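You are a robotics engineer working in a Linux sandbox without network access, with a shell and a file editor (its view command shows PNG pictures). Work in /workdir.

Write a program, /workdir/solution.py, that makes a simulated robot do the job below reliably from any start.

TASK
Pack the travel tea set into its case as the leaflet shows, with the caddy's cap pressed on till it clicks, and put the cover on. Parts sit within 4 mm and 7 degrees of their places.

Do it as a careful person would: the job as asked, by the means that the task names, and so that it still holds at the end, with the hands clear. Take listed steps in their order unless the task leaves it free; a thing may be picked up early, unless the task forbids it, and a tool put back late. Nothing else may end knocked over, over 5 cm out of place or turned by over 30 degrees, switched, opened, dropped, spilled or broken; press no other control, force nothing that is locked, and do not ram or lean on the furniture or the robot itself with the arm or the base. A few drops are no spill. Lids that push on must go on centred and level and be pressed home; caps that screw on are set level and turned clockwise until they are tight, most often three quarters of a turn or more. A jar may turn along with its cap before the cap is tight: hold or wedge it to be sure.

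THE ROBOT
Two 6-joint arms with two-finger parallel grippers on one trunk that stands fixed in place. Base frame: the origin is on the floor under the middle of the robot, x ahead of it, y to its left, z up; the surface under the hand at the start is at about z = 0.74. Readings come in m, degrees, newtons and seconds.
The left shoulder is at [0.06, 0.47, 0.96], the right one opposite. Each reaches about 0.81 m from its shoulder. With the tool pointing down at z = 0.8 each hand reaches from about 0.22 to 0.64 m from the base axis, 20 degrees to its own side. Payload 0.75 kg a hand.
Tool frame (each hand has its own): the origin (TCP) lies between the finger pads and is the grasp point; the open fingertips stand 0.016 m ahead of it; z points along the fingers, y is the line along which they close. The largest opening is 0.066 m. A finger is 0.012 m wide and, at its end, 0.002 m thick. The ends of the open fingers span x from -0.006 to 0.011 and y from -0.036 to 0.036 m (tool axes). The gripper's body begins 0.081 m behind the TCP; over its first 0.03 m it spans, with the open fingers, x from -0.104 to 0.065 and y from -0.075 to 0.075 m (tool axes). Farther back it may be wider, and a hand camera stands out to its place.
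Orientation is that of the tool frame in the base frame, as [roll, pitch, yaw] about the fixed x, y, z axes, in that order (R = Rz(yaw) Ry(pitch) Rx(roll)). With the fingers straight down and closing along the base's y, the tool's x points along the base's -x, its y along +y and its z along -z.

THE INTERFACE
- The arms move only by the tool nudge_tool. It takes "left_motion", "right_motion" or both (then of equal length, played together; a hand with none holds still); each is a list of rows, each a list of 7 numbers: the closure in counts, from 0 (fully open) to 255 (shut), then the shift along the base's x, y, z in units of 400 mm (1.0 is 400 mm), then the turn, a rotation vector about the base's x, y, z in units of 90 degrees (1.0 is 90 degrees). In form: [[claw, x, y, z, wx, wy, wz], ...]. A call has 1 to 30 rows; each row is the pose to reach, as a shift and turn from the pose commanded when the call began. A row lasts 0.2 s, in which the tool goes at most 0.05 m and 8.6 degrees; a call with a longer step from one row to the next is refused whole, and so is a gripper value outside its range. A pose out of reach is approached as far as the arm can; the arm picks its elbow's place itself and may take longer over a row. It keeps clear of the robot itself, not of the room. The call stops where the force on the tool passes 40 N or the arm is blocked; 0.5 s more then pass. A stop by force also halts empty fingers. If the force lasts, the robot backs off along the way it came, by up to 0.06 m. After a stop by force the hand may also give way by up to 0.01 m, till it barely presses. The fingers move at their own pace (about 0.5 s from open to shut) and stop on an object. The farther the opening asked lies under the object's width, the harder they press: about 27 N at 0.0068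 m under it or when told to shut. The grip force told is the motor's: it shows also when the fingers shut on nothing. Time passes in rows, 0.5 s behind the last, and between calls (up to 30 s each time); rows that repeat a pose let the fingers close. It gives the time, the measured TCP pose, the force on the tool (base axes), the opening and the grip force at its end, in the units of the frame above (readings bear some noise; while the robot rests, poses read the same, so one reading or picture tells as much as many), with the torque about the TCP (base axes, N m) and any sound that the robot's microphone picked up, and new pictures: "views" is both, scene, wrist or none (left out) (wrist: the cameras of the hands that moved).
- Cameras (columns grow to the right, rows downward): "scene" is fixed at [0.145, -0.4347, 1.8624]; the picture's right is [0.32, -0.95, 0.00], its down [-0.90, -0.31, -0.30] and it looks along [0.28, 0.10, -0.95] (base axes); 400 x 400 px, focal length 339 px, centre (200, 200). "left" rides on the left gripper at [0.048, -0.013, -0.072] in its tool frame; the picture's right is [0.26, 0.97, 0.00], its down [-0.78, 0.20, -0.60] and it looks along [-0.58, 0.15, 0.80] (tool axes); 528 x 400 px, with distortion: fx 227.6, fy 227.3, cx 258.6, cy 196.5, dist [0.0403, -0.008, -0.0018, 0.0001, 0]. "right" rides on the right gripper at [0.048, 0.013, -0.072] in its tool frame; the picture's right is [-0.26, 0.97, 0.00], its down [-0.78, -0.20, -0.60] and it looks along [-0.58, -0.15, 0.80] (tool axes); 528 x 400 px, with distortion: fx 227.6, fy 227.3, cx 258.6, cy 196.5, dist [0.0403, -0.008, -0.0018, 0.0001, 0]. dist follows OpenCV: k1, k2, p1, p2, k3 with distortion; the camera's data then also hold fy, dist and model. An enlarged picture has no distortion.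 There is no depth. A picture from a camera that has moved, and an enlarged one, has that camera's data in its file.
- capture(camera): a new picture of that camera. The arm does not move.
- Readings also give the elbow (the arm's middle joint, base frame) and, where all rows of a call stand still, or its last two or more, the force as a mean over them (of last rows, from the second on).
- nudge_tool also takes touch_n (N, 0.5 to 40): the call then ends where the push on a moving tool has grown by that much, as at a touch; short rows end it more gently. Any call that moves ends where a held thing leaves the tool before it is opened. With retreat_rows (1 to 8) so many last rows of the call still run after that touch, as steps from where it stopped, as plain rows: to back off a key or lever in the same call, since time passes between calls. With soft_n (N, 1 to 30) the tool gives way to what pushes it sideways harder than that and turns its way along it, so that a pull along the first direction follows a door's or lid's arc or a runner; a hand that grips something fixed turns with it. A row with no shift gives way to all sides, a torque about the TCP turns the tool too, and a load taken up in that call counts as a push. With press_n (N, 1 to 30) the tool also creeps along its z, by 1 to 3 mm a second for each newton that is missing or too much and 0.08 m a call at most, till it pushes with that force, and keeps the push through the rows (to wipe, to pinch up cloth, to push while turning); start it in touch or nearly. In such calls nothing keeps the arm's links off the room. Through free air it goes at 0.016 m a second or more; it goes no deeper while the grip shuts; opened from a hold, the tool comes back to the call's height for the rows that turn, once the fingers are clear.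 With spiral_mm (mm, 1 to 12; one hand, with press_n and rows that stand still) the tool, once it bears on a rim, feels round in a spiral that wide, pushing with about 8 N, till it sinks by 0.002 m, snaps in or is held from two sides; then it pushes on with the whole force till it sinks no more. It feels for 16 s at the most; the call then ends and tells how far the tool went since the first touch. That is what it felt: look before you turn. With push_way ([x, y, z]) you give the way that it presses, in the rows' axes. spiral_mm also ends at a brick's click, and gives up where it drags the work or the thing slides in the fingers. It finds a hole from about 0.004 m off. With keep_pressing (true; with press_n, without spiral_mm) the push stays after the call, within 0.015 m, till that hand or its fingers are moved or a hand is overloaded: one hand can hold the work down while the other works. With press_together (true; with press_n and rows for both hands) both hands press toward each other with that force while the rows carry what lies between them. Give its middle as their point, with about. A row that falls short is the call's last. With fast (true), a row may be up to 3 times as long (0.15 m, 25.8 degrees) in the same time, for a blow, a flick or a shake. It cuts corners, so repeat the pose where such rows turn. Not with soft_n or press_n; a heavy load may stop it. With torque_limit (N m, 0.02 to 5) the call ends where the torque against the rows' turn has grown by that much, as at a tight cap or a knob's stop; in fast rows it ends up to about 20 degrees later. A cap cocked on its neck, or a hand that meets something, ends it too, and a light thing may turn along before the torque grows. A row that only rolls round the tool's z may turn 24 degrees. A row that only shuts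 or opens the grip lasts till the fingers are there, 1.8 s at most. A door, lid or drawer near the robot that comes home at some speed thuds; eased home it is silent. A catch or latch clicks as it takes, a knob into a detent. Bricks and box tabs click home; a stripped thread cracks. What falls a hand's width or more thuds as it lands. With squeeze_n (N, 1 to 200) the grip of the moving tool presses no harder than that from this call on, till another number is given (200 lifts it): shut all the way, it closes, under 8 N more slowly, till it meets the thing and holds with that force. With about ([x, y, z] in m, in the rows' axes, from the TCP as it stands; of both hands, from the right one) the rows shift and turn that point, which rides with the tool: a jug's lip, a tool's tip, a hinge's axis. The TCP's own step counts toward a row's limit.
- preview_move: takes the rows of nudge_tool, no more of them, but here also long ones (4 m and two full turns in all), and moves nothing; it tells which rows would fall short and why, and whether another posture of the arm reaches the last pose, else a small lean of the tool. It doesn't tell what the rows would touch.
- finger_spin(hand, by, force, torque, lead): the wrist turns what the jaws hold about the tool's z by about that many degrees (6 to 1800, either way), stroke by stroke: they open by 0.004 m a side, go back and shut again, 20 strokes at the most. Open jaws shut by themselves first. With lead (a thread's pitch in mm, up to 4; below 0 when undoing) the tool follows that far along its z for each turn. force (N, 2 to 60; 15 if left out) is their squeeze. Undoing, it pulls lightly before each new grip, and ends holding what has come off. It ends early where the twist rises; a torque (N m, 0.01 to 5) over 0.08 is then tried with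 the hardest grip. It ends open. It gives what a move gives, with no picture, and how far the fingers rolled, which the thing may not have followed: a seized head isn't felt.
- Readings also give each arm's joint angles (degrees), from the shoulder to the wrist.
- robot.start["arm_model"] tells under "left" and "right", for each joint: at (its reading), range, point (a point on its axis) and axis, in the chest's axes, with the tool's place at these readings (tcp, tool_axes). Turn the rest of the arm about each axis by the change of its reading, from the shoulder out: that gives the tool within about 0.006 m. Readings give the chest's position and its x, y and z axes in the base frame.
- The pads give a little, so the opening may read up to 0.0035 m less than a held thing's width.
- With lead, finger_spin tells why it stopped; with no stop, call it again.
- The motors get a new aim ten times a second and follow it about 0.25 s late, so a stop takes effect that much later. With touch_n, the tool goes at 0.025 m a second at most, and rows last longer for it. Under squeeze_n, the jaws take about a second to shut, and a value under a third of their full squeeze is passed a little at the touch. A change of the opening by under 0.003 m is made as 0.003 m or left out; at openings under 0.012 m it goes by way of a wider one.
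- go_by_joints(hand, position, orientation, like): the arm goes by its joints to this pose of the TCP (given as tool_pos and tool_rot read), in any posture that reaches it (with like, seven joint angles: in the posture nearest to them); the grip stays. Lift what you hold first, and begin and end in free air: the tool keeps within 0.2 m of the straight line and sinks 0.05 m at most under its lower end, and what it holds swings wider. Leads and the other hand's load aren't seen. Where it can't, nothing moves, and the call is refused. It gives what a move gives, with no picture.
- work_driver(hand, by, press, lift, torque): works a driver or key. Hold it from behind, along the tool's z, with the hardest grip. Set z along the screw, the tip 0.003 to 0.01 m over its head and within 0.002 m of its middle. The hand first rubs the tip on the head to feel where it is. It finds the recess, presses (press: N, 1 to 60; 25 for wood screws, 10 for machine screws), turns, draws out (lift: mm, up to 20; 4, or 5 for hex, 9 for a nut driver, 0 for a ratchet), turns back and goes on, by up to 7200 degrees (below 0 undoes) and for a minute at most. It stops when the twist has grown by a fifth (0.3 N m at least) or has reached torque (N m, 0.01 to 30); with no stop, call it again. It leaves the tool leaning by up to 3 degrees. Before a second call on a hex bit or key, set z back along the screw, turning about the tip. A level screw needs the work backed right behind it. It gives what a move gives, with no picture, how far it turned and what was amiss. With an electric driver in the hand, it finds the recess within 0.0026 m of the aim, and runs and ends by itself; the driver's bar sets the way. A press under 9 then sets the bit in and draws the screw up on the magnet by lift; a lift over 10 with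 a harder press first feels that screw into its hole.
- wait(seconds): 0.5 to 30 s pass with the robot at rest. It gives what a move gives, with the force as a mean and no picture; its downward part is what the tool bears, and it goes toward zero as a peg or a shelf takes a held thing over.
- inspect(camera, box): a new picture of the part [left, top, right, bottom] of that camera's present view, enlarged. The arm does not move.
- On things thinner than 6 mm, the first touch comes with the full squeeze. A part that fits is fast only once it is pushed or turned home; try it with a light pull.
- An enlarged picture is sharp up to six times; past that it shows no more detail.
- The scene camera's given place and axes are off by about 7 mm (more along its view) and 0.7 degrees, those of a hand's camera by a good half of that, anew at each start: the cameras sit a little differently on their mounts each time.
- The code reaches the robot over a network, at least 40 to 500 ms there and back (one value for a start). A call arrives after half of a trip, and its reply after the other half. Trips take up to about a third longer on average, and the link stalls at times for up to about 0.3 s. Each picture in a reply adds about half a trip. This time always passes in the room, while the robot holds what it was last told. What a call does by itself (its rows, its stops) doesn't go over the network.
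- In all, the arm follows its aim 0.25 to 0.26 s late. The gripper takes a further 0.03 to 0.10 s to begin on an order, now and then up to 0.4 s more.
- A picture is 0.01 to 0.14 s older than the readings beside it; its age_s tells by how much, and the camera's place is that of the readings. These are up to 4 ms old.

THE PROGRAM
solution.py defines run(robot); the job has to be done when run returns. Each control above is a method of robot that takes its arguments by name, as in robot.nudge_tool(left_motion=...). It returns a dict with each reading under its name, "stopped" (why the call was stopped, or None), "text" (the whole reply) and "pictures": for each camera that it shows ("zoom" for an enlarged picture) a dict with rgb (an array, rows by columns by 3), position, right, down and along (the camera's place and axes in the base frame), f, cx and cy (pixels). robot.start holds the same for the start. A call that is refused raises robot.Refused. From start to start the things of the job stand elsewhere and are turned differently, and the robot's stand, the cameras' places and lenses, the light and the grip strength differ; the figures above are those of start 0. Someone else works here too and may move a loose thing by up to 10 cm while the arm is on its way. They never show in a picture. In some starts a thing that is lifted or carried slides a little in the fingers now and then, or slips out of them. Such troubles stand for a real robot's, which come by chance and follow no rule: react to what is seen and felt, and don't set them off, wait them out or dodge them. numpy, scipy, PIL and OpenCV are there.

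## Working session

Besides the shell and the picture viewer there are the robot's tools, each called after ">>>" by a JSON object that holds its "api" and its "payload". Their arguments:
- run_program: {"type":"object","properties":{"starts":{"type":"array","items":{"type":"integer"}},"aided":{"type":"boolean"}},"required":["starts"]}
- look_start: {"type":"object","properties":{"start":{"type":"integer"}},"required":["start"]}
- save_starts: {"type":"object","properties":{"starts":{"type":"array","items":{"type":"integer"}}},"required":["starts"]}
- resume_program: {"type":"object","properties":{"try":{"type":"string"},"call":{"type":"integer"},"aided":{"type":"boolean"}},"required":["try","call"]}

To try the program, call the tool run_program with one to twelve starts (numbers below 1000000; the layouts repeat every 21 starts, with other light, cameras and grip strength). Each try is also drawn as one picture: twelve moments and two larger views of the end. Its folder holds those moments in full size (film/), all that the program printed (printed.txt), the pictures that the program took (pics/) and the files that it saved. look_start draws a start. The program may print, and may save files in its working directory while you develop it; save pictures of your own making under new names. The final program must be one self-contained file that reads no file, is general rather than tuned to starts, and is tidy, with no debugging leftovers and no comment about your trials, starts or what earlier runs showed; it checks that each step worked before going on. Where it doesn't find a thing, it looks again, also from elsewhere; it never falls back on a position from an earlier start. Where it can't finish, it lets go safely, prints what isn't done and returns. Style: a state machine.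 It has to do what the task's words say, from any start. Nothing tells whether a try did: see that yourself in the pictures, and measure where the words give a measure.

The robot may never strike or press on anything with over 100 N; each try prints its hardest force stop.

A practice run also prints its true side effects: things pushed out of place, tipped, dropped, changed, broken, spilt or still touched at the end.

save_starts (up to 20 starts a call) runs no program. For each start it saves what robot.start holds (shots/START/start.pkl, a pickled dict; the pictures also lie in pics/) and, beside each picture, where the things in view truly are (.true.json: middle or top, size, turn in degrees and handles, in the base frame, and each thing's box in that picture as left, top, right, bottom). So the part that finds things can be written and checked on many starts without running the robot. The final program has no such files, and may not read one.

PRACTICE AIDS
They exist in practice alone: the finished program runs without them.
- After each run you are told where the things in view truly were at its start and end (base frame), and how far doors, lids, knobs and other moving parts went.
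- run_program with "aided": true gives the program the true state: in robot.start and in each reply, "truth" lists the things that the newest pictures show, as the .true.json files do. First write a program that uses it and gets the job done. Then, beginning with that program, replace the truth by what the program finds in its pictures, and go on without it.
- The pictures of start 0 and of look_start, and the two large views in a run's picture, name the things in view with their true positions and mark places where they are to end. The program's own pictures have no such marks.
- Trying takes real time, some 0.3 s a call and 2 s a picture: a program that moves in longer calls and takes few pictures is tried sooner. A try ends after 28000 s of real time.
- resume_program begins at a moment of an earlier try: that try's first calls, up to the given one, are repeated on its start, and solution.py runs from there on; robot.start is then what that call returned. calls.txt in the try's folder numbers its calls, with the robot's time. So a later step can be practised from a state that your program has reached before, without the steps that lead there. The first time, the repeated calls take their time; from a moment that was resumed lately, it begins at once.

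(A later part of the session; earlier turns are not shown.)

```bash
cd /workdir; cat src/e_arm.py src/f_find.py
```

```text
# ---------------------------------------------------------------- moving an arm

OPEN = 0.066
FRICTION = np.array([0.33, 0.66, 0.43, 0.1, 0.08, 0.3]) * DEG
SAG = np.array([2.75, 1.5, 3.0]) * DEG
SCATTER = spread(0.5, 0.12)


class Blocked(Exception):
    """An arm cannot go where it is meant to."""


class Arm:
    """One arm. It rests off its aim by a pose offset, by its sag, and by a friction band against
    each joint's last motion. A Kalman filter learns the three, and every row makes up for them."""

    def __init__(self, robot, hand):
        self.robot, self.hand, self.reply = robot, hand, robot.start
        start = robot.start
        shoulder = start["chest position"] + np.array(start["arm_model"][hand]["point"][1]) @ start["chest axes"]
        self.given_base = self.base = pose(None, shoulder)
        self.side = 1 if hand == "left" else -1
        self.given_mount = inv(self.reading) @ camera_pose(start["pictures"][hand])
        self.mount, self.offset, self.play = self.given_mount, np.zeros(6), np.zeros(6)
        self.claw, self.heard = 0.0, ""
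        self._restart(sagged=True)

    @property
    def reading(self):
        rotation = Rotation.from_euler("xyz", self.reply[self.hand + "_tool_rot"], degrees=True)
        return pose(rotation.as_matrix(), self.reply[self.hand + "_tool_pos"])

    @property
    def q(self):
        return joints(self.given_base, self.reading)

    @property
    def tool(self):
        """Where the tool truly is."""
        return chain(self.base, self.q + self.offset + self.play)[0]

    @property
    def width(self):
        return self.reply[self.hand + "_grip_width"]

    def solve(self, T):
        """True joint angles for true tool poses, and whether the arm can take them with ease."""
        q = joints(self.base, T)
        return q, np.all((np.minimum(q, q - self.offset) > JOINT_LOW) & (q - self.offset < JOINT_HIGH), axis=-1)

    def drawn_in(self, T):
        """Tool poses drawn toward the shoulder as far as they lie out of easy reach."""
        wrist = T[..., :3, 3] - HAND_LENGTH * T[..., :3, 2] - self.base[:3, 3]
        excess = norm(wrist[..., :2], axis=-1) - np.sqrt(np.maximum((REACH - 4 * MM) ** 2 - wrist[..., 2] ** 2, 0))
        return shifted(T, -np.maximum(excess, 0)[..., None] * unit(wrist * [1, 1, 0]))

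    def _restart(self, sagged):
        """Begin the filter anew, with the aim taken from the readings."""
        self.lag = np.r_[np.zeros(6), FRICTION, SAG]
        self.lag_doubt = np.diag(np.r_[spread(3, 1.0), 0.2 * FRICTION + 0.02 * DEG, 0.3 * SAG] ** 2)
        self.aim = self.q - sagged * self._slopes(self.q, np.zeros(6))[0] @ self.lag

    def _slopes(self, q, way):
        """How the joints' lag depends on the filter's state, and on a change of the tool's pose."""
        T, axes, points = chain(self.given_base, np.maximum(q, JOINT_LOW - JOINT_SLACK))
        by_pose = inv(twists(axes, points, T))
        lever = np.cross(axes, T[:3, 3] - 0.12 * T[:3, 2] - points)[:, 2]
        sag = -lever[:, None] * np.eye(4)[[3, 0, 1, 2, 2, 3], :3]
        return np.c_[by_pose[:, :3] @ T[:3, :3].T, by_pose[:, 3:], -np.diag(way), sag], by_pose

    def unsettle(self, shift, tilt, rise=None):
        """Let the filter doubt its pose offset by so many millimetres and degrees more."""
        self.lag_doubt[:6, :6] += np.diag(spread(shift, tilt, rise=rise) ** 2)

    def _send(self, aims, **options):
        """Play joint aims as rows."""
        targets, last = [], chain(self.given_base, self.aim)[0]
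        for T in chain(self.given_base, aims)[0]:
            step = log6(inv(last) @ T)
            targets += list(between(last, T, int(max(norm(step[:3]) / 0.048, norm(step[3:]) / (8.2 * DEG))) + 1))
            last = T
        for batch in np.array_split(np.array(targets), (len(targets) + 20) // 21):
            base = chain(self.given_base, self.aim)[0]
            rotvec = Rotation.from_matrix(batch[:, :3, :3] @ base[:3, :3].T).as_rotvec(degrees=True)
            rows = np.c_[np.full(len(batch), self.claw), (batch[:, :3, 3] - base[:3, 3]) / 0.4, rotvec / 90]
            self.reply = self.robot.nudge_tool(**{self.hand + "_motion": rows.tolist()}, **options)
            self.aim = joints(self.given_base, batch[-1])
            self.heard += str(self.reply.get("heard", ""))
            if self.reply["stopped"] or "out of reach" in self.reply["text"]:
                self._restart(sagged=not self.reply["stopped"])
                raise Blocked(self.reply["stopped"] or "out of reach")

    def _learn(self, H, by_pose, lag):
        """Correct the filter by the lag measured at some joints. A wild reading counts for less."""
        error = lag - H @ self.lag
        doubt = H @ self.lag_doubt @ H.T + by_pose * SCATTER ** 2 @ by_pose.T + (0.04 * DEG) ** 2 * np.eye(len(H))
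        gain = self.lag_doubt @ H.T @ inv(doubt) / max(1.0, np.sqrt(error @ inv(doubt) @ error / 40))
        self.lag = self.lag + gain @ error
        self.lag_doubt -= gain @ H @ self.lag_doubt

    def follow(self, path, free=True, **options):
        """Go through true joint angles, one row each. Only moves in free air teach the filter."""
        path = np.asarray(path) - self.offset - self.play
        if (path < np.minimum(JOINT_LOW - JOINT_SLACK, self.q - DEG)).any() or (path > JOINT_HIGH + JOINT_SLACK).any():
            raise Blocked("out of reach")
        here, way, aims, before = self.q, np.zeros(6), [], self.reading
        for q in path:
            moves = np.abs(q - here) > 0.05 * DEG
            way, here = np.where(moves, np.sign(q - here), way), np.where(moves, q, here)
            slopes, by_pose = self._slopes(here, way)
            aims.append(here - slopes @ self.lag)
        wanted, aimed = chain(self.given_base, np.array([path, aims]))[0][..., :3, 3]
        if norm(aimed - wanted, axis=1).max() > 0.04:
            self._restart(sagged=True)
            raise Blocked("the arm lags too far")
        self._send(np.array(aims + aims[-1:] * 2), **options)
        travel = min(norm(log6(inv(before) @ self.reading) * [1, 1, 1, 0.2, 0.2, 0.2]), 0.3)
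        self.unsettle(0.1 + 3 * travel, 0.02 + 0.6 * travel)
        if free and way.any():
            self._learn(slopes[way != 0], by_pose[way != 0], (self.q - self.aim)[way != 0])

    def straight(self, T, step=0.012, **options):
        """Go along a straight line to a true tool pose."""
        way = log6(inv(self.tool) @ T)
        count = int(max(norm(way[:3]) / step, norm(way[3:]) / (5 * DEG))) + 1
        self.follow(self.solve(between(self.tool, T, count))[0], **options)

    def settle(self, T, within=0.9 * MM, tries=4):
        """Go to a true tool pose, and try again while it is missed."""
        for _ in range(tries):
            self.straight(T)
            miss = log6(inv(self.tool) @ T)
            if norm(miss[:3]) < within and norm(miss[3:]) < 0.6 * DEG:
                break

    def grip(self, width, **options):
        """Open the fingers to a width, or shut them (width 0)."""
        self.claw = float(np.clip(255 * (1 - width / OPEN), 0, 255))
        self._send(np.array([self.aim] * 2), **options)

    def look(self):
        return Shot(self, self.robot.capture(camera=self.hand)["pictures"][self.hand])


# ---------------------------------------------------------------- finding and tracking things

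TABLE, BOARD_TOP = 0.74, 0.748
WORKTOP = ((0.24, 0.76), (-0.45, 0.46))
SHAPES = {"case": CASE, "board": BOARD, "cover": COVER, "basket": BASKET, "leaflet": LEAFLET, **PARTS}
STANDING, ASKEW = spread(15, 0.15, 15, rise=0.3), spread(15, 15)


def yaws(step, span=(0, 360)):
    return turn(2, np.arange(*span, step) * DEG)


def lattice(area, step, z, rotations=np.eye(3)[None]):
    """Poses on a grid over ranges of x and y, with each of some rotations."""
    places = np.stack(np.meshgrid(*(np.arange(*span, step) for span in area), [z]), -1).reshape(-1, 1, 3)
    return pose(rotations, places).reshape(-1, 4, 4)


def around(point, reach):
    return [(point[k] - reach, point[k] + reach) for k in (0, 1)]


def peaks(shots, patches, poses, count, apart, others=()):
    """The poses that agree best with the shots' colours and lie well apart, each nudged to its best."""
    score, result = likeness(shots, patches, poses), []
    step = spread(0.12 * apart / MM, 0.0, 4.0, 0.0)
    while len(result) < count and score.max(initial=0) > 0.1:
        T = poses[score.argmax()]
        score[norm(poses[:, :2, 3] - T[:2, 3], axis=1) < apart] = 0
        trials = pose(None, T[:3, 3]) @ exp6(Fit.DRAWS[::8] * step) @ pose(T[:3, :3])
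        fine = likeness(shots, patches, trials, others)
        result.append((fine.max(), trials[fine.argmax()]))
    return sorted(result, key=lambda entry: -entry[0])


def viewers(shots, shape, T, count):
    """Up to so many of the shots that show a shape best."""
    points = apply(T, shape.points[::max(1, len(shape.points) // 40)])
    merit = [shot.shows(points).mean() / norm(shot.camera[:3, 3] - points.mean(0)) for shot in shots]
    return [shots[i] for i in np.argsort(merit)[::-1][:count] if merit[i] > 0.3]


def toppled(shape, R):
    """How a part rests when tipped over by a rotation: its pose over the origin, and its patches."""
    rest = pose(R, np.r_[-(R @ shape.middle)[:2], -(shape.points @ R[2]).min()])
    ring = circle(1.0, 0.0, 20)[:, :3] / MM
    reach = (apply(rest, shape.points) @ ring.T).max(0)[:, None] + 8 * MM
    patches = [(points, normals, (paints[0] + " lit",)) for points, normals, paints in shape.patches[-2::-1]]
    if not shape.round:
        patches = [(points, normals @ R, paints) for points, normals, paints in shape.patches[:-1]]
    return rest, patches + [(apply(inv(rest), reach * ring), unit(ring + 0.3 * UP) @ R, GROUND)]


def pinched(name, grip):
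    """A grip (the tool's pose in a thing's frame) once the fingers have centred and squared the thing."""
    T = inv(grip)
    if not SHAPES[name].round:
        T = pose(turn(2, np.arctan(T[0, 1] / T[1, 1]))) @ T
    return inv(shifted(T, [0.0, -apply(T, apply(grip, TIP * MM * UP) * [1, 0, 1])[1], 0.0]))


def in_hand(shot, name, grip):
    """A fit of a held thing, and whether it has slid from a grip: it can only do so between the pads."""
    shape, start = SHAPES[name], shot.tool @ inv(grip)
    pads = shot.tool @ pose(None, (PAD_X * MM, 0.0, 0.012))
    firm = Fit([shot], shape, start, np.r_[1.2 * MM, 0.4 * MM, 1.2 * MM, 1.2 * DEG, 1.5 * DEG, 0.5 * DEG], pivot=pads)
    best, loose = firm, np.r_[3 * MM, 0.5 * MM, 3 * MM, 3 * DEG, 5 * DEG, 0.5 * DEG]
    for slide, angle in itertools.product((0, 6, 12), (0, -10, 10, -22, 22)):
        if best.support < 0.85 or not (slide or angle):
            slid = pads @ pose(turn(1, angle * DEG), slide * MM * UP) @ inv(pads) @ start
            best = max(best, Fit([shot], shape, slid, loose, pivot=pads), key=lambda fit: fit.support)
    return (best, True) if best.support > max(firm.support + 0.07, 0.7) else (firm, False)


class Scene:
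    """The bodies in the room, kept up to date from every picture."""

    def __init__(self, arms):
        self.map, self.bodies, self.packed, self.lost = Map(arms), {}, {}, set()

    def others(self, *names):
        return [body for name, body in self.bodies.items() if name not in names and name not in self.lost]

    def on_board(self, points):
        points = points * [1, 1, 0] + (TABLE + 4 * MM) * UP
        return self.bodies["board"].gap(points) < 0 if "board" in self.bodies else np.zeros(points.shape[:-1], bool)

    def ground(self, name, T):
        """The height that a thing stands at: the table's, or for a part on the board the board's."""
        return BOARD_TOP if name in PARTS and self.on_board(T[:3, 3]) else TABLE

    def enter(self, name, T):
        """Take a body to be at a pose: flat on the ground if it nearly is so."""
        level = self.ground(name, T)
        flat = lean(T) < 6 * DEG and abs(T[2, 3] - level) < 3.5 * MM
        body = self.bodies.setdefault(name, Body(name, SHAPES[name], T))
        body.T = shifted(levelled(T), (level - T[2, 3]) * UP) if flat else T
        self.map.assume(body, STANDING if flat else ASKEW)
        self.lost.discard(name)

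    def sightings(self, shots, sigma, names):
        """Fit the named bodies in each shot, near where they are taken to be."""
        result = []
        for name in names:
            body = self.bodies[name]
            for shot in viewers(shots, body.shape, body.T, 6 if name in PARTS else len(shots)):
                fit = Fit([shot], body.shape, body.T, sigma, self.others(name))
                if fit.support > 0.55 and fit.count > 30:
                    result.append(sighting(shot, body, fit))
        return result

    def find_cameras(self, shots):
        """Find how each camera sits on its hand, from the fingers' edges."""
        found = []
        for shot in shots:
            fit = max((Fit([shot], shot.fingers, shot.camera @ inv(mount), spread(6, 0.45))
                       for mount in (shot.arm.mount, shot.arm.given_mount)), key=lambda fit: fit.support)
            if fit.support > 0.75:
                fit.information *= 0.2
                found.append(sighting(shot, None, fit))
                self.map.solve(found)
        self.map.solve(found, keep=True)
        for shot in shots:
            shot.mask_fingers()

    def find_landmark(self, shots, name, area, twin):
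        """Find the case or the board while the arms' readings are still some degrees off.
        Its twin is the turn after which it looks much the same."""
        shape, options = SHAPES[name], []
        for _, found in peaks(shots, shape.patches, lattice(area, 0.025, TABLE, yaws(12)), 1, 0.08):
            for T in (found, found @ pose(turn(2, twin))):
                fits = []
                near = lattice(around(T[:3, 3], 0.045), 0.013, TABLE, T[:3, :3] @ yaws(6, (-12, 13)))
                for shot in viewers(shots, shape, T, 8):
                    for _, start in peaks([shot], shape.patches, near, 1, 0.05):
                        fit = Fit([shot], shape, Fit([shot], shape, start, spread(8, 3.5, rise=15)).T, spread(4, 2, rise=8))
                        if fit.support > 0.6 and fit.count > 60:
                            fits.append((shot, fit))
                options.append((sum(fit.count * (fit.support - 0.5) for _, fit in fits), T, fits))
        _, T, fits = max(options, key=lambda option: option[0], default=(0, None, []))
        if fits:
            self.enter(name, T)
        return [sighting(shot, self.bodies[name], fit) for shot, fit in fits]

    def judge(self, shots, name, T):
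        """A thing's pose near a guess, with a score from its edges and colours.
        It is taken to stand flat unless a tilted pose fits clearly better."""
        shape, others = SHAPES[name], self.others(name)
        shots, tipped = viewers(shots, shape, T, 5), lean(T) > 35 * DEG
        patches = toppled(shape, T[:3, :3])[1] if tipped else shape.patches

        def rated(start, sigma, trust):
            fit = Fit(shots, shape, start, sigma, others)
            merit = trust * fit.support * (fit.support > 0.5) * likeness(shots, patches, fit.T[None], others)[0]
            return merit, fit.support, fit.T

        if not shape.outlines and not len(shape.edges):
            return likeness(shots, patches, T[None], others)[0], T
        flat = shifted(levelled(T), (self.ground(name, T) - T[2, 3]) * UP)
        options = [] if tipped else [rated(flat, spread(5, 0.3, 6, rise=0.7), 1.0)]
        if name in PARTS and (tipped or options[0][1] < 0.8):
            middle = pose(None, shape.middle)
            for draws in Fit.DRAWS.reshape(-1, 4, 6).swapaxes(0, 1):
                trials = T @ middle @ exp6(draws * spread(4, 12, 4)) @ inv(middle)
                options.append(rated(trials[likeness(shots, patches, trials).argmax()], spread(2.5, 6), 0.87))
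            options.append(rated(max(options, key=lambda option: option[0])[2], spread(1.5, 4), 0.87))
        return max(options, key=lambda option: option[0])[::2]

    def candidates(self, shots, name, area, tilt):
        """Likely poses of a thing within an area, standing or tipped over, each with its score."""
        shape, result = SHAPES[name], []
        rest, patches = toppled(shape, turn(0, tilt)) if tilt else (np.eye(4), shape.patches)
        if name in PARTS:
            rotations = yaws(360) if shape.round and tilt in (0, np.pi) else yaws(20 if shape.round else 12)
            poses, apart = lattice(area, 0.01 if tilt else 0.007, TABLE + 4 * MM, rotations), 0.03
            for body in self.others(name, "board"):
                poses = poses[body.gap(poses[:, :3, 3] + 10 * MM * UP) > (20 if body.name == "leaflet" else 6) * MM]
        else:
            poses, apart = lattice(area, 0.02, TABLE, yaws(10)), 0.06
        for score, T in peaks(shots, patches, poses @ rest, 8 if tilt else 4, apart, self.others(name)):
            if score > max([0.25] + [entry[0] for entry in result]):
                result.append((*self.judge(shots, name, T), name))
        return result

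    def find(self, shots, names, area):
        """Look for things within an area, first standing and then lying. Returns those not found."""
        names = list(names)
        self.lost.update(names)
        found = []
        for tilts, needed in (((0,), 0.42), ((55,), 0.42), ((90, 180), 0.3)):
            found += [entry for name in names for tilt in tilts if name in PARTS or not tilt
                      for entry in self.candidates(shots, name, area, tilt * DEG)]
            for score, T, name in sorted(found, key=lambda entry: -entry[0]):
                middle = apply(T, SHAPES[name].middle)
                if name in names and score > needed and all(body.gap(middle) > 4 * MM for body in self.others("board")):
                    self.enter(name, T)
                    names.remove(name)
        return names

    def survey(self, shots):
        """Calibrate the arms on the case and the board, and find everything else."""
        self.find_cameras(shots)
        seen = self.find_landmark(shots, "case", ((0.3, 0.7), (-0.5, 0.2)), np.pi)
        seen += self.find_landmark(shots, "board", ((0.35, 0.65), (-0.15, 0.42)), np.pi / 2)
        self.map.solve(seen)
        for sigma in (spread(6, 1.5), spread(3, 1.0)):
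            self.map.solve(self.sightings(shots, sigma, list(self.bodies)))
        self.find(shots, ["cover"], ((0.3, 0.7), (-0.85, -0.25)))
        self.find(shots, ["basket"], ((0.4, 0.65), (0.15, 0.75)))
        self.find(shots, ["leaflet"], ((0.68, 0.9), (-0.5, 0.1)))
        self.find(shots, PARTS, WORKTOP)
        for sigma, keep in ((spread(2.5, 1.5), False), (spread(1.5, 1.0), True)):
            self.map.solve(self.sightings(shots, sigma, [body.name for body in self.others("basket", "leaflet")]), keep)

    def observe(self, shot, held, focus):
        """Bring the map and the arm's calibration up to date with a shot. The body in focus is taken
        to have been nudged; any other that fails to show where it should is looked for nearby."""
        seen, strays, fits = [], [], {}
        for body in self.others("basket", "leaflet", held, *(set(self.packed) - {focus})):
            if norm(body.middle - shot.camera[:3, 3]) < 0.3 + body.shape.size:
                fit = Fit([shot], body.shape, body.T, spread(2.0, 0.8), self.others(body.name), pivot=shot.tool)
                if fit.count > 30 and fit.support > 0.6:
                    seen.append(sighting(shot, body, fit))
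                    fits[body.name] = fit
                elif fit.count > 45 and body.name not in ("board", *self.packed):
                    strays.append(body.name)
        for _, body, there, information in seen:
            error = log6(inv(shot.camera @ there) @ body.T)
            if error @ inv(inv(information) + np.diag(spread(1.5, 2.0) ** 2)) @ error > 9:
                self.map.loosen(body, spread(5, 0.0, 3, rise=0.0))
            elif body.name == focus:
                self.map.loosen(body, spread(1.0, 0.0, 0.4, rise=0.0))
        self.map.solve(seen, keep=True)
        shot.arm.play = shot.play
        for name, place in self.packed.items():
            if name == focus:
                self.packed[name] = inv(self.bodies["case"].T) @ self.bodies[name].T
            else:
                self.bodies[name].T = self.bodies["case"].T @ place
                self.map.assume(self.bodies[name], spread(0.7, 0.7, 5))
        for name in strays:
            if likeness([shot], SHAPES[name].patches[:-1], self.bodies[name].T[None], self.others(name))[0] < 0.2:
                self.lost.add(name)
        return fits
```

```bash
cd /workdir; cat src/g_plan.py
```

```text
# ---------------------------------------------------------------- planning grips and ways

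# Height of the grip on the thing, how far the fingertips reach past it, width there, opening to go in.
HOLDS = {name: np.array(values) * MM for name, values in {
    "scoop": (12.5, 4.5, 22, 42), "pot": (33, 9, 59.5, 66), "pitcher": (45, 11, 52.5, 66), "caddy": (41, 10, 45, 62),
    "cap": (10, 6, 46, 62), "infuser": (33.5, 4.5, 54, 66), "lid": (21, 4.5, 14, 34), "cover": (112.5, 10, 16, 44),
    **{name: (29, 7, 46.3, 63) for name in PARTS if "cup" in name}}.items()}
TRANSIT, BACK_OFF, LET_GO = 0.828, 0.075, 0.012


@functools.cache
def grips(name):
    """Tool poses, in a thing's frame, that hold it across its y axis, and what each costs.
    The dear ones hold it high up and by the very fingertips, which reaches farther.
    The scoop is held off its middle, so that the camera sees both its ends."""
    shape, (height, depth) = SHAPES[name], HOLDS[name][:2]
    table = [(tilt, side, height, depth, (side / 16) ** 2) for side in ((0,) if shape.round else (0, -8, 8, -16, 16, -24, 24))
             for tilt in (0, 9, 18, 26, 33, 40, 46, 52, -9, -18, -26, -33, -40)]
    if shape.round:
        top = max(height, min(shape.height - 5 * MM, height + 9 * MM))
        table += [(tilt, 0, top, reach * MM, 6 - reach) for tilt in (44, 48, 51, 54, 57) for reach in (4, 1, -2)]
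    tilt, side, height, depth, cost = np.array(table).T
    R = turn(0, side * DEG) @ turn(1, np.pi - tilt * DEG)
    place = height[:, None] * UP - PAD_X * MM * R[..., 0] - (TIP * MM - depth)[:, None] * R[..., 2]
    return pose(R, place - [0.016 * (name == "scoop"), 0, 0]), cost


def equivalents(name, T, arm):
    """The poses in which a thing looks the same as at T."""
    if not SHAPES[name].round:
        return T @ pose(yaws(180))
    x, y, _ = T[2, :3] if lean(T) > 30 * DEG else (T - arm.base)[:3, 3] * [1, 1, 0] @ T[:3, :3]
    return T @ pose(turn(2, np.arctan2(y, x)) @ yaws(10))


def skin(x, y, z, step):
    """Points on the faces of a box."""
    axes = [np.linspace(*span, int(np.ceil((span[1] - span[0]) / step)) + 1) for span in (x, y, z)]
    return [p for p in itertools.product(*axes) if any(v in span for v, span in zip(p, (x, y, z)))]


HAND = np.array(skin((-22, 22), (-76, 76), (-100, -73), 19) + skin((22, 66), (-28, 28), (-110, -72), 19)
                + skin((-114, -22), (-28, 28), (-136, -88), 20) + skin((-35, 35), (-30, 30), (-230, -100), 35)) * MM


def hand_cloud(width):
    """Points on the hand at an opening, each with the room that it needs."""
    z = np.array([TIP, 12, 7, 0, -8, -18, -32, -47, -60])
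    half, outer = np.interp(-z, [-TIP, 47], [5.1, 27]), np.interp(-z, [-TIP, 21, 47], [2.5, 17.5, 26])
    points = [np.c_[PAD_X + s * half, side * (width / MM / 2 + y), z] * MM
              for side in (-1, 1) for s in (-1, 0, 1) for y in ((TIP - z) * 0.09, outer)]
    return np.r_[np.c_[np.concatenate(points), np.tile(1 + (TIP - z) / 20, len(points)) * MM],
                 np.c_[HAND, np.full(len(HAND), 6 * MM)]]


def clearance(poses, cloud, bodies, floor=TABLE, most=0.02):
    """For each tool pose, the least room that a cloud has to spare, up to a limit."""
    P = apply(np.float32(poses), np.float32(cloud[:, :3]))
    room = np.minimum(P[..., 2] - floor, most + cloud[:, 3])
    for body in bodies:
        corners = apply(body.T, body.shape.corners)
        low, high = corners.min(0) - most - 6 * MM, corners.max(0) + most + 6 * MM
        near = np.nonzero((P[..., 2] < high[2]) & (P[..., 1] < high[1]) & (P[..., 1] > low[1])
                          & (P[..., 0] < high[0]) & (P[..., 0] > low[0]))
        room[near] = np.minimum(room[near], body.gap(P[near]))
    return (room - cloud[:, 3]).min(-1)


def backed(T, by):
    return shifted(T, -by * T[..., :3, 2])


def raised(T, cloud):
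    """Tool poses lifted, where need be, till a cloud clears everything that stands on the table."""
    lowest = apply(T, cloud[:, :3])[..., 2].min(-1)
    return shifted(T, np.maximum(TRANSIT - lowest, 0)[..., None] * UP)


def strain(arm, T):
    """How awkward tool poses are for an arm (infinite where it cannot take them)."""
    q, possible = arm.solve(T)
    roll, pitch, spin = np.abs(np.moveaxis(q[..., 3:] / DEG, -1, 0))
    cost = ((np.maximum(42 - q[..., 2] / DEG, 0) / 12) ** 2 + (np.maximum(26 - pitch, 0) / 8) ** 2
            + (roll / 70) ** 4 + (spin / 150) ** 4)
    return np.where(possible, cost, np.inf)


def stances(arm, name, T, bodies, opening, held=None):
    """For each grip (or the one held), the best tool pose on a thing that is at a pose, and its cost."""
    poses, (holds, prices) = equivalents(name, T, arm), grips(name) if held is None else (held[None], 0.0)
    tools = poses[:, None] @ holds
    lift = max(TRANSIT - apply(poses[0], SHAPES[name].points)[:, 2].min(), 0.02) * UP
    away = arm.drawn_in(np.stack([shifted(tools, lift), backed(tools, BACK_OFF)]))
    cost = (strain(arm, tools) + 0.3 * strain(arm, away).sum(0) + 0.5 * prices
            + ((np.pi - lean(tools)) / (32 * DEG)) ** 2 + (tools[..., 2, 1] / 0.25) ** 2)
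    cloud, tried = hand_cloud(opening), np.zeros(cost.shape, bool)
    for _ in range(len(poses)):
        best = cost.argmin(0), np.arange(cost.shape[1])
        fresh = tuple(index[~tried[best] & np.isfinite(cost[best])] for index in best)
        if not len(fresh[0]):
            break
        T = tools[fresh]
        room = clearance(T, cloud, bodies)
        way = np.stack([backed(T, by) for by in (0.025, 0.05, BACK_OFF)] + [shifted(T, share * lift) for share in (0.4, 1)])
        spare = np.minimum(clearance(arm.drawn_in(way), cloud, bodies).min(0), clearance(T, cloud[cloud[:, 2] < -0.03], bodies))
        cost[fresh] += np.where(np.minimum(room, spare) > -0.3 * MM, 2 * (1 - spare / 0.02) ** 4 + np.exp(-room / MM), np.inf)
        tried[fresh] = True
    best = cost.argmin(0), np.arange(cost.shape[1])
    return cost[best], tools[best]


class Leg:
    """One arm's way to take a thing from one pose to another with one grip."""

    def __init__(self, arm, name, source, target, goal):
        costs = source[0] + target[0]
        k = costs.argmin()
        self.arm, self.cost, self.grip, self.goal = arm, costs[k], grips(name)[0][k], goal
        self.take, self.leave = source[1][k], target[1][k]


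def free_spots(scene, name):
    """Poses on flat, open ground between the arms where a part could be set down."""
    shape, bodies = SHAPES[name], scene.others(name, "board")
    spots = lattice(((0.31, 0.6), (-0.3, 0.3)), 0.015, TABLE, yaws(360 if shape.round else 30, (0, 180)))
    foot = apply(spots, shape.patches[-1][0] * [1, 1, 0])
    on_board = scene.on_board(foot)
    spots[on_board.all(1), 2, 3] = BOARD_TOP
    room = np.min([body.gap(foot + 0.012 * UP).min(1) for body in bodies], axis=0)
    fit = (on_board.all(1) | ~on_board.any(1)) & (room > 0.012) & (foot[..., 0].min(1) > 0.275)
    spots, room = spots[fit], room[fit]
    far = np.hypot(spots[:, 0, 3] - 0.06, np.abs(spots[:, 1, 3]) + 0.47)
    return spots, np.maximum(far - 0.55, 0) / 0.04 + np.maximum(0.05 - room, 0) / 0.02


def plan(scene, arms, name, goal):
    """The next leg toward a goal pose: straight there, or to a free spot from where it goes better."""
    bodies, (_, _, width, opening) = scene.others(name), HOLDS[name]

    def table(T, opening):
        return {arm: stances(arm, name, T, bodies, opening) for arm in arms}

    def best(sources, targets, T):
        return min((Leg(arm, name, sources[arm], targets[arm], T) for arm in arms), key=lambda leg: leg.cost)

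    sources, targets = table(scene.bodies[name].T, opening), table(goal, min(width + LET_GO, OPEN))
    choice = best(sources, targets, None)
    if name in PARTS:
        least, (spots, costs) = choice.cost - 3.0, free_spots(scene, name)
        for count in range(30):
            if not len(spots) or least < costs.min() + 0.5 or (count > 5 and least < 12):
                break
            spot, cost = spots[costs.argmin()], costs.min()
            apart = (norm(spots[:, :2, 3] - spot[:2, 3], axis=1) > 0.04) | (np.abs(spots[:, :3, 0] @ spot[:3, 0]) < 0.95)
            spots, costs, there = spots[apart], costs[apart], table(spot, opening)
            leg = best(sources, there, spot)
            total = leg.cost + best(there, targets, None).cost + 0.3 * cost
            if total < least:
                least, choice = total, leg
    return choice if np.isfinite(choice.cost) else None


def route(arm, goal, cloud, bodies):
    """Joint angles for a way to a tool pose: direct where that is clear, else higher and nearer the shoulder."""
    start, best = arm.tool, (-np.inf, None)
    for rise, pull in ((0, 0), (0.03, 0), (0.03, 0.04), (0.07, 0.06), (0.1, 0.12), (0.12, 0.18)):
        vias = [shifted(T, rise * UP - pull * unit((T - arm.base)[:3, 3] * [1, 1, 0])) for T in (start, goal) if rise]
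        q, possible = arm.solve(np.array([start] + vias + [goal]))
        if not possible[1:].all():
            continue
        marks = np.r_[0, np.cumsum(np.abs(np.diff(q, axis=0) / [1, 1, 1.5, 2, 2, 2]).max(1) + 1e-6)]
        count = int(marks[-1] / (3.5 * DEG)) + 3
        at = marks[-1] * (0.5 - 0.5 * np.cos(np.pi * np.arange(count + 1) / count))
        path = np.stack([np.interp(at, marks, angles) for angles in q.T], 1)
        tools, _, points = chain(arm.base, path)
        room = clearance(tools, cloud, bodies, TRANSIT - 0.025, 0.03)
        forearm = points[:, 2:3] + np.linspace(0, 1, 7)[:, None] * (points[:, 3:4] - points[:, 2:3])
        room = np.min([room] + [body.gap(forearm).min(1) - 0.035 for body in bodies if body.name == "leaflet"], axis=0)
        needed = np.min([room[k] - 2 * MM + 0.2 * norm(tools[:, :3, 3] - tools[k, :3, 3], axis=1) for k in (0, -1)], axis=0)
        best = max(best, ((room - np.minimum(needed, 0.015)).min(), path[1:]), key=lambda entry: entry[0])
        if best[0] >= 0:
            break
    if best[0] < -0.012:
        raise Blocked("no free way")
    return best[1]


# Where each thing belongs: on what, at which place in that, and how far it has to go in.
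SEATS = {"scoop": ("case", (*SLOT, FOAM - 5), 5),
         **{name: ("case", (x, y, FLOOR), FOAM - FLOOR) for name, (x, y, _) in POCKETS.items()},
         "cap": ("caddy", (0, 0, 55), 8), "infuser": ("pot", (0, 0, 18), 28), "lid": ("infuser", (0, 0, 31), 6),
         "cover": ("case", (0, 0, FLOOR), 20)}
```

```bash
cd /workdir; cat src/h_job.py; cat exp/devrun.py build.py tools/lg.py tools/w1.py tools/ed.py tools/dev.py
```

```text
# ---------------------------------------------------------------- the job

# Hand poses for a look at the whole worktop: x, y, z, azimuth and tilt of the fingers.
VIEWPOINTS = {
    "left": [(0.33, 0.25, 1.03, 0, -10), (0.44, 0.26, 1.00, -20, -20), (0.52, 0.30, 0.97, -10, 5),
             (0.44, 0.24, 0.99, 55, -5), (0.50, 0.12, 0.96, -38, 12), (0.35, 0.09, 1.00, -52, -10),
             (0.44, 0.22, 0.98, -115, -5)],
    "right": [(0.46, -0.58, 1.03, -20, -15), (0.34, -0.54, 1.07, 0, -10), (0.43, -0.28, 1.01, -50, -5),
              (0.33, -0.22, 1.03, 0, -10), (0.42, -0.23, 1.00, 30, -20), (0.34, -0.09, 1.00, 52, -10),
              (0.48, -0.12, 0.96, 40, 12), (0.43, -0.25, 0.98, 115, -5)]}
STEPS = [["scoop"], [name for name in PARTS if "cup" in name], ["pot", "pitcher", "caddy"], ["cap"], ["infuser"], ["lid"], ["cover"]]


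class Job:
    """The state machine: each state is a method that returns the next state, or None at the end."""

    def __init__(self, robot):
        self.arms, self.refused = [Arm(robot, hand) for hand in HANDS], robot.Refused
        self.scene, self.tries, self.done = Scene(self.arms), collections.Counter(), []
        self.arm, self.name, self.leg, self.grip, self.grasped = self.arms[0], None, None, None, None

    def run(self):
        state = self.survey
        while state:
            state = self.step(state)

    def step(self, state):
        try:
            return state()
        except (Blocked, self.refused):
            self.tries["blocked"] += 1
            return self.recover if self.tries["blocked"] < 12 else None

    # -------- helpers

    @property
    def body(self):
        return self.scene.bodies[self.name]

    def seat(self, name):
        """The pose in which a thing belongs."""
        parent, place, _ = SEATS[name]
        return levelled(self.scene.bodies[parent].T) @ pose(None, np.array(place) * MM)

    def holding(self):
        return abs(self.arm.width + 1.5 * MM - HOLDS[self.name][2]) < 5 * MM

    def cloud(self):
        """Points on the working hand and on what it holds."""
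        cloud = hand_cloud(self.arm.width)
        if self.grip is None:
            return cloud
        points = apply(inv(self.grip), self.body.shape.points[::max(1, len(self.body.shape.points) // 60)])
        return np.r_[cloud, np.c_[points, np.zeros(len(points))]]

    def lift(self):
        """Take the working hand up till it clears all that stands on the table."""
        T = raised(self.arm.tool, self.cloud())
        if T[2, 3] > self.arm.tool[2, 3] + 3 * MM:
            self.arm.follow(self.arm.solve(self.arm.drawn_in(between(self.arm.tool, T, 9)))[0])

    def travel(self, T):
        """Take the working hand over everything to a tool pose, or to above it."""
        self.lift()
        cloud, bodies = self.cloud(), self.scene.others(None if self.grip is None else self.name)
        self.arm.follow(route(self.arm, self.arm.drawn_in(raised(T, cloud)), cloud, bodies))

    def park(self, arm):
        self.arm, side = arm, arm.side
        T = pose(pointing(side * 45 * DEG), arm.given_base[:3, 3] + [0.21, side * 0.21, 0.08])
        if norm((arm.tool - T)[:3, 3]) > 0.06:
            self.travel(T)

    def use(self, arm):
        """Get the other arm out of an arm's way."""
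        self.park(self.arms[1 - self.arms.index(arm)])
        self.arm = arm

    def tour(self):
        """Shots of the whole worktop."""
        shots = []
        for arm in self.arms:
            self.use(arm)
            for *place, azimuth, tilt in VIEWPOINTS[arm.hand]:
                self.travel(pose(pointing(azimuth * DEG, tilt * DEG), place))
                shots.append(arm.look())
        return shots

    def look(self, focus):
        """Update the scene and the grip from a new shot. Returns the shot and the fits made in it."""
        shot = self.arm.look()
        shot.mask_fingers()
        if self.grip is None:
            return shot, self.scene.observe(shot, None, focus)
        fit, slid = in_hand(shot, self.name, self.grasped)
        self.grip = inv(fit.T) @ shot.tool if fit.support > 0.6 else self.grip
        self.grasped = self.grip if slid else self.grasped
        self.body.T = shot.tool @ inv(self.grip)
        self.scene.map.assume(self.body, ASKEW)
        return shot, {**self.scene.observe(shot, self.name, focus), self.name: fit}

    # -------- states

    def survey(self):
        self.scene.survey(self.tour())
        return self.select

    def select(self):
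        """Choose the next thing in the leaflet's order, and how to take it."""
        left = [[name for name in step if name not in self.done and self.tries[name] < 5] for step in STEPS]
        if not any(left):
            return self.finish
        self.name = next(step for step in left if step)[0]
        self.tries[self.name] += 1
        if self.name in self.scene.lost:
            return self.search
        self.leg = plan(self.scene, self.arms, self.name, self.seat(self.name))
        return self.approach if self.leg else self.select

    def search(self):
        """Look for lost things from all viewpoints."""
        shots = self.tour()
        for shot in shots:
            shot.mask_fingers()
        self.scene.find(shots, [name for name in self.scene.lost if name in PARTS], WORKTOP)
        return self.select

    def approach(self):
        """Bring the open fingers round the thing, looking at it on the way."""
        arm, planned, shots = self.leg.arm, self.body.T, []
        self.use(arm)
        arm.grip(HOLDS[self.name][3])
        self.travel(backed(self.leg.take, BACK_OFF))
        for by in (BACK_OFF, 0.03):
            arm.straight(arm.drawn_in(backed(self.body.T @ inv(planned) @ self.leg.take, by)))
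            shot, fits = self.look(self.name)
            shots.append(shot)
            if self.name not in fits:
                self.scene.find(shots, [self.name], around(planned[:3, 3], 0.13))
            if self.name in self.scene.lost or norm((self.body.T - planned)[:3, 2:] * [0.05, 1]) > 0.008:
                return self.select
        take = self.body.T @ inv(planned) @ self.leg.take
        arm.settle(backed(take, HOLDS[self.name][1] + 0.012), within=1.2 * MM)
        arm.straight(take, step=0.008, free=False)
        self.leg.take = take
        return self.grasp

    def grasp(self):
        arm = self.arm
        grip = pinched(self.name, self.leg.grip @ inv(self.leg.take) @ arm.tool)
        arm.grip(0.0)
        if not self.holding():
            arm.grip(HOLDS[self.name][3])
            arm.straight(arm.drawn_in(backed(arm.tool, BACK_OFF)))
            return self.select
        self.grip = self.grasped = grip
        self.scene.packed.pop(self.name, None)
        return self.carry

    def carry(self):
        self.lift()
        self.travel(self.leg.leave)
        return self.set_down if self.holding() else self.recover

    def set_down(self):
        """Line the thing up over its place by eye, lower it and let go."""
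        arm, leg = self.arm, self.leg
        parent, _, depth = SEATS[self.name] if leg.goal is None else (None, None, 0)
        rest = leg.leave @ inv(leg.grip)

        def aim(height):
            place = (self.seat(self.name) if parent else leg.goal)[:3, 3]
            R = rest[:3, :3]
            if parent and not self.body.shape.round:
                R = max(equivalents(self.name, self.seat(self.name), arm), key=lambda T: T[:3, 0] @ rest[:3, 0])[:3, :3]
            return pose(R, place + height * MM * UP) @ self.grip

        self.look(parent)
        for height in (22, 7) if parent else (12,):
            arm.straight(arm.drawn_in(aim(depth + height)))
            self.look(parent)
        arm.settle(aim(depth + 4))
        for height in np.linspace(depth + 4, 0, int(depth / 8) + 2)[1:]:
            arm.straight(aim(height), step=0.004, free=False)
            if arm.tool[2, 3] > aim(height)[2, 3] + 3 * MM:
                break
        self.scene.enter(self.name, arm.tool @ inv(self.grip))
        return self.release

    def release(self):
        arm = self.arm
        arm.grip(min(HOLDS[self.name][2] + LET_GO, OPEN))
        self.grip = None
        arm.straight(arm.drawn_in(backed(arm.tool, 0.05)), step=0.008, free=False)
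        return self.check

    def check(self):
        """See where the thing has come to rest."""
        if self.leg.goal is None:
            self.scene.packed[self.name] = inv(self.scene.bodies["case"].T) @ self.body.T
        self.look(self.name)
        if self.leg.goal is not None:
            self.tries[self.name] -= 0.5
            return self.select
        if self.name == "cap":
            return self.press
        self.done.append(self.name)
        return self.select

    def press(self):
        """Push the cap home with the shut fingertips."""
        arm = self.arm
        R = arm.tool[:3, :3]
        corner = np.array([PAD_X - 5.1 * np.clip(R[2, 0] / 0.1, -1, 1), 0.0, TIP]) * MM
        touch = pose(R, apply(self.body.T, self.body.shape.height * UP) - R @ corner)
        arm.grip(0.0)
        arm.settle(shifted(touch, 6 * MM * UP))
        arm.heard = ""
        for depth in np.arange(0, 18, 2.0):
            arm.follow([arm.solve(shifted(touch, -depth * MM * UP))[0]], free=False)
            if "click" in arm.heard:
                break
        arm.straight(shifted(touch, 0.03 * UP), free=False)
        arm.grip(OPEN)
        self.look(self.name)
        self.done.append(self.name)
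        return self.select

    def recover(self):
        """After a stop: rise, and go on with what is in the hand, or look for what has left it."""
        if self.grip is not None and not self.holding():
            self.grip = None
            self.scene.lost.add(self.name)
        self.lift()
        return self.survey if not self.scene.bodies else self.select if self.grip is None else self.carry

    def finish(self):
        for arm in self.arms:
            self.park(arm)
        print("Not done:", [name for name in SEATS if name not in self.done])


def run(robot):
    Job(robot).run()




# ======== development harness
import pickle, time, traceback, copy, os
np.set_printoptions(suppress=True, precision=1, linewidth=200)
DEV = dict(blocked=2, stops=0, calls=700, cpu=400, wall=1500, until=None, quiet=False)
DEV.update(DEVCFG)
class Abort(Exception): pass
NAMES = {'fitted tea case':'case','clay brewing pot':'pot','sharing pitcher':'pitcher','sealed travel caddy':'caddy','steel infuser':'infuser','clay pot lid':'lid','bamboo tea scoop':'scoop','bamboo case cover':'cover','travel caddy cap':'cap','tea ware board':'board'}
class Logged:
    def __init__(s, robot):
        s.robot, s.start, s.Refused, s.log, s.tag, s.truth, s.stops, s.t0, s.c0 = robot, robot.start, robot.Refused, [], "", [], 0, time.time(), time.process_time()
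        s.log.append(dict(name="start", tag="", args={}, out=dict(robot.start)))
    def __getattr__(s, name):
        def call(**k):
            o = getattr(s.robot, name)(**k); d = dict(o)
            d["pictures"] = {c: {a: b for a, b in p.items() if a != "rgb"} for c, p in (o.get("pictures") or {}).items()}
            s.log.append(dict(name=name, tag=s.tag, args=k, out=d))
            if name == "capture": s.truth = o.get("truth") or []
            s.stops += bool(o.get("stopped") and "left the" not in o["stopped"])
            for line in o["text"].splitlines():
                if not line.startswith(("left_", "right_", "left joints", "right joints", "clock", "chest", "taken", "truth", "stops so")): print("   TEXT", len(s.log) - 1, line[:130])
            if s.stops > DEV["stops"] or len(s.log) > DEV["calls"] or time.process_time() - s.c0 > DEV["cpu"] or time.time() - s.t0 > DEV["wall"]: raise Abort()
            return o
        return call
def snapshot(job):
    rs = [(a.robot, a.reply) for a in job.arms]
    for a in job.arms: a.robot, a.reply = None, {k: v for k, v in a.reply.items() if k not in ("pictures", "truth")}
    import io
    class P(pickle.Pickler):
        def persistent_id(s, o):
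            if isinstance(o, Shape): return "shape:" + next((n for n, v in SHAPES.items() if v is o), "?")
            if isinstance(o, type) and o.__module__ == Job.__module__: return "class:" + o.__name__
            if isinstance(o, Shot): return "shot:"
        def reducer_override(s, o):
            if type(o).__module__ == Job.__module__ and not isinstance(o, type): return object.__new__, (type(o),), o.__dict__
            return NotImplemented
    f = io.BytesIO(); P(f).dump(job)
    for a, (r, y) in zip(job.arms, rs): a.robot, a.reply = r, y
    return f.getvalue()
def terr(robot, name, T):
    c = apply(T, SHAPES[name].middle)
    ts = [t for t in robot.truth if NAMES.get(t["name"]) == name or ("cup" in name and t["name"] == "tasting cup")]
    if not ts: return "-"
    t = min(ts, key=lambda t: norm(np.array(t["centre"]) - c))
    return "%s tilt %.0f/%s" % ((c - t["centre"]) / MM, lean(T) / DEG, t["tilt"]) + ("" if SHAPES[name].round else " yaw %.1f" % ((heading(T) / DEG - t["yaw"] + 90) % 180 - 90))
def run(robot):
    import contextlib
    with open("trace.txt", "w", buffering=1) as f, contextlib.redirect_stdout(f): run_(robot)
    lines = open("trace.txt").read().splitlines()
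    print("\n".join(l[:150] for l in lines[-2:]))
def run_(robot):
    robot = Logged(robot); job = Job(robot); snaps = {}
    out = []
    look0 = Job.look
    def look(s, focus, *a, **k):
        snaps["look", len(robot.log)] = (focus, snapshot(s))
        r = look0(s, focus, *a, **k); B = s.scene.bodies; F = r[1]
        print("   look %d: %d seen%s" % (len(robot.log) - 1, len(F), " LOST %s" % s.scene.lost if s.scene.lost else ""),
              "| %s %s %s" % (focus, "%.2f" % F[focus].support if focus in F else "UNSEEN", terr(robot, focus, B[focus].T)) if focus else "",
              "| held %.2f %s grip %s" % (F[s.name].support, terr(robot, s.name, s.arm.tool @ inv(s.grip)), log6(inv(s.leg.grip) @ s.grip) / [MM, MM, MM, DEG, DEG, DEG]) if s.grip is not None else "")
        return r
    Job.look = look
    straight0, init0 = Arm.straight, Blocked.__init__
    def straight(s, T, **k):
        straight0(s, T, **k); s.miss = (s.tool - T)[:3, 3] / MM
        if robot.tag in ("set_down", "press") and (k.get("free") is False): print("      miss", s.miss, "f", np.array(s.reply[s.hand + "_mean force"]))
    Arm.straight = straight
    def init(s, *a): print("   BLOCKED", len(robot.log) - 1, str(a)[:80], [f.name for f in traceback.extract_stack()[-6:-1]]); init0(s, *a)
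    Blocked.__init__ = init
    state = job.survey
    try:
        while state:
            robot.tag = state.__name__; snaps["state", len(robot.log) - 1, state.__name__] = snapshot(job)
            a = job.arm
            if state.__name__ == "approach":
                g = job.leg; print("== %s %s cost %.1f tilt %.0f/%.0f %s" % (job.name, g.arm.hand, g.cost, 180 - lean(g.take) / DEG, 180 - lean(g.leave) / DEG, "seat" if g.goal is None else np.round(g.goal[:3, 3], 3).tolist()),
                                   "t=%.0f cpu=%.0f wall=%.0f" % (max(a.reply["clock"] for a in job.arms), time.process_time() - robot.c0, time.time() - robot.t0))
            elif state.__name__ not in ("select", "grasp", "check", "set_down"):
                print("%d %s" % (len(robot.log) - 1, state.__name__), "w=%.1f f=%s" % (a.width / MM, np.array(a.reply[a.hand + "_contact_force"])))
            if DEV["until"] in job.done or job.tries["blocked"] > DEV["blocked"]: break
            state = job.step(state)
    except Exception:
        print(traceback.format_exc()[-900:])
    Job.look, Arm.straight, Blocked.__init__ = look0, straight0, init0
    pickle.dump((robot.log, snaps), open("log.pkl", "wb"))
    print("END calls=%d t=%.0f cpu=%.0f wall=%.0f" % (len(robot.log), max(a.reply["clock"] for a in job.arms), time.process_time() - robot.c0, time.time() - robot.t0), dict(job.tries))
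import glob,sys
def source(extra=()): return ''.join(open(f).read() for f in sorted(glob.glob('/workdir/src/*.py'))+list(extra))
if __name__=='__main__':
    # python build.py            -> the final program;   python build.py dev "stops=0, until='scoop'"  -> with the harness
    s=source()
    if len(sys.argv)>1: s+='DEVCFG = dict(%s)\n'%''.join(sys.argv[2:])+open('/workdir/exp/devrun.py').read()
    open('/workdir/solution.py','w').write(s.rstrip()+'\n'); compile(s,'solution','exec'); print(len(s.splitlines()),'lines')
import sys,pickle,glob,io,json,os; from dev import *
def rundir(run): return sorted(glob.glob(f'/workdir/runs/{run}*'))[0]
def load(run): return pickle.load(open(rundir(run)+'/log.pkl','rb'))
def thaw(data):
    class U(pickle.Unpickler):
        def find_class(s,m,n): return Exception if n=='Refused' else super().find_class(m,n)
        def persistent_load(s,k):
            a,b=k.split(':'); return SHAPES.get(b) if a=='shape' else getattr(sol,b) if a=='class' else None
    return U(io.BytesIO(data)).load()
class Run:
    def __init__(s,run):
        s.dir=rundir(run); s.log,s.snaps=load(run)
        fs=sorted(glob.glob(s.dir+'/pics/*.png'),key=lambda f:int(os.path.basename(f).split('_')[0]))
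        fs=[f for f in fs if not os.path.basename(f).startswith('000')]
        s.files=dict(zip([i for i,e in enumerate(s.log) if e['name']=='capture'],fs))
    def picture(s,i):
        p=dict(list(s.log[i]['out']['pictures'].values())[0]); p['rgb']=cv2.imread(s.files[i])[...,::-1].copy(); return p
    def look(s,i):
        "job before look i, its focus, and the (masked) shot"
        focus,data=s.snaps['look',i]; job=thaw(data); p=s.picture(i); shot=Shot(job.arm,p); shot.rgb=p['rgb']; shot.play=job.arm.play.copy(); shot.mask_fingers()
        return job,focus,shot
    def state(s,i,name=None): return thaw(next(v for k,v in s.snaps.items() if k[0]=='state' and k[1]==i and name in (None,k[2])))
    def truth(s,i): return s.log[i]['out'].get('truth')
def crop(shot,bodies,box=None,S=2.0,others=()):
    im=cv2.resize(shot.rgb,None,fx=S,fy=S,interpolation=cv2.INTER_CUBIC); im=np.uint8(255*(im/255.)**.8)
    for k,b in enumerate(bodies):
        for u in shot.edges(b.shape,b.T,others)[0]: cv2.circle(im,tuple(int(x) for x in np.round((u+.5)*S-.5)),1,[(255,0,255),(0,255,255),(0,255,0)][k%3],-1)
    return im if box is None else im[int(box[1]*S):int(box[3]*S),int(box[0]*S):int(box[2]*S)]
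if __name__=='__main__':
    log,snaps=load(sys.argv[1]); a,b=int(sys.argv[2]),int(sys.argv[3])
    for i in range(a,min(b+1,len(log))):
        e=log[i]; o=e['out']
        if e['name']!='nudge_tool': print(i,e['name'],e['tag']); continue
        h='left' if 'left_motion' in e['args'] else 'right'; r=np.array(e['args'][h+'_motion'])
        print(i,e['tag'][:8],h[0],len(r),'d',(r[-1,1:4]*400).round(0),(r[-1,4:]*90).round(0),'p',(np.array(o[h+'_tool_pos'])*1e3).round(1),'q',np.array(o[h+'_joint angles'])[[0,1,3,4,5,6]].round(0),'f',np.array(o[h+'_contact_force']).round(0),'w%.1f'%(o[h+'_grip_width']*1e3),'STOP' if o['stopped'] else '',o.get('heard',''))
# in-hand overlays, one per part
from lg import *
R=Run(sys.argv[1]); ims=[]; seen=set()
for k in R.snaps:
    if k[0]!='look': continue
    job=thaw(R.snaps[k][1])
    if job.grip is None or job.name in seen or job.name not in sys.argv[2:]: continue
    seen.add(job.name); job,focus,shot=R.look(k[1]); f,sl=in_hand(shot,job.name,job.grasped)
    c=shot.pixels(apply(inv(shot.camera)@f.T,job.body.shape.middle)); x,y=np.clip(c,[100,100],[428,300]).astype(int)
    print(job.name,k[1],round(f.support,2),f.count,sl)
    ims.append(crop(shot,[Body('',job.body.shape,f.T)],(x-100,max(y-110,0),x+100,max(y-110,0)+200),2.6))
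save('../out/m1.png',mont(ims,3))
def sub(f,a,b):
    f=f if f.startswith('/') else '/workdir/'+f
    s=open(f).read(); assert s.count(a)>=1,(f,a); open(f,'w').write(s.replace(a,b))
import sys,pickle,glob,time; sys.path[:0]=['/workdir','/workdir/tools']
import build
open('/workdir/tools/sol.py','w').write(build.source())
from sol import *
import sol
from mont import mont,save
np.set_printoptions(suppress=True,linewidth=170,precision=2)
def loadlog(run): return pickle.load(open(sorted(glob.glob(f'/workdir/runs/{run}*/log.pkl'))[0],'rb'))
def dots(v,pts,im=None,col=(255,0,255),S=2):
    if im is None: im=cv2.resize(v.rgb,None,fx=S,fy=S,interpolation=cv2.INTER_CUBIC)
    for u in pts: cv2.circle(im,tuple(int(x) for x in np.round((u+.5)*S-.5)),1,col,-1)
    return im
def logs(): return sorted(glob.glob('/workdir/runs/010*')+glob.glob('/workdir/runs/015*'))
def survey(d):
    log=pickle.load(open(d+'/log.pkl','rb'))
    class R: start=log[0]['out']
    arms={h:Arm(R,h) for h in HANDS}; shots=[]; tr={}
    for e in log:
        for t in e['out'].get('truth') or []:
            tr.setdefault((t['name'],tuple(np.round(t['centre'],2))),t)
        if e['name']=='nudge_tool':
            for a in arms.values(): a.reply=e['out']
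        if e['name']=='capture' and e['args']['camera'] in HANDS:
            h=e['args']['camera']; shots.append(Shot(arms[h],e["out"]["pictures"][h])); shots[-1].rgb=e["out"]["pictures"][h]["rgb"]
    return arms,shots,list(tr.values())
def draw(s,bodies,S=1.5,im=None,col=(255,0,255)):
    if im is None: im=cv2.resize(s.rgb,None,fx=S,fy=S,interpolation=cv2.INTER_CUBIC)
    for b in bodies:
        e=s.edges(b.shape,b.T,[o for o in bodies if o is not b])[0] if len(b.shape.edges) or b.shape.outlines else np.concatenate([s.pixels(apply(inv(s.camera)@b.T,p[0])) for p in b.shape.patches])
        for u in e: cv2.circle(im,tuple(int(x) for x in np.round((u+.5)*S-.5)),int(S>2.5 or len(b.shape.edges)+len(b.shape.outlines)==0),col,-1)
    return im
NAMES={'fitted tea case':'case','clay brewing pot':'pot','sharing pitcher':'pitcher','sealed travel caddy':'caddy','steel infuser':'infuser','clay pot lid':'lid','bamboo tea scoop':'scoop','bamboo case cover':'cover','travel caddy cap':'cap','tea ware board':'board','bamboo washing basket':'basket','travel tea set leaflet':'leaflet'}
def shape_of(n): return PARTS.get(n) or dict(case=CASE,cover=COVER,board=BOARD,basket=BASKET,leaflet=LEAFLET)[n]
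def tbodies(tr):
    out={}; cups=['green cup','blue cup','white cup','black cup']
    for t in tr:
        n=NAMES.get(t['name']) or (cups.pop(0) if t['name']=='tasting cup' and cups else None)
        if not n or n in out: continue
        b=Body(n,shape_of(n),pose(turn(2,(t['yaw']+(90 if n in('basket','leaflet') else 0))*DEG),np.array(t['centre'])-[0,0,t['size'][2]/2])); b.tilt=t['tilt']; b.centre=np.array(t['centre']); b.half=t['size'][2]/2
        if b.tilt==0: b.T[2,3]=t['foot_top_z'][0]
        out[n]=b
    return out
def fit_fingers(M,s):
    f=max((Fit([s],s.fingers,s.camera@inv(m),spread(6,.45)) for m in (s.arm.mount,s.arm.given_mount)),key=lambda f:f.support)
    if f.support>.75: f.information=f.information*.2; M.add(s,None,f); M.solve(2)
    return f.support
def calibrated(d):
    arms,shots,tr=survey(d); B=tbodies(tr); A,P,T=pickle.load(open('/workdir/out/tcal.pkl','rb'))[d]
    for h in HANDS: arms[h].offset,arms[h].mount,arms[h].base=A[h]
    for s,p in zip(shots,P): s.play=p; s.mask_fingers()
    for n,b in B.items(): b.T=T[n]
    return arms,shots,B
```

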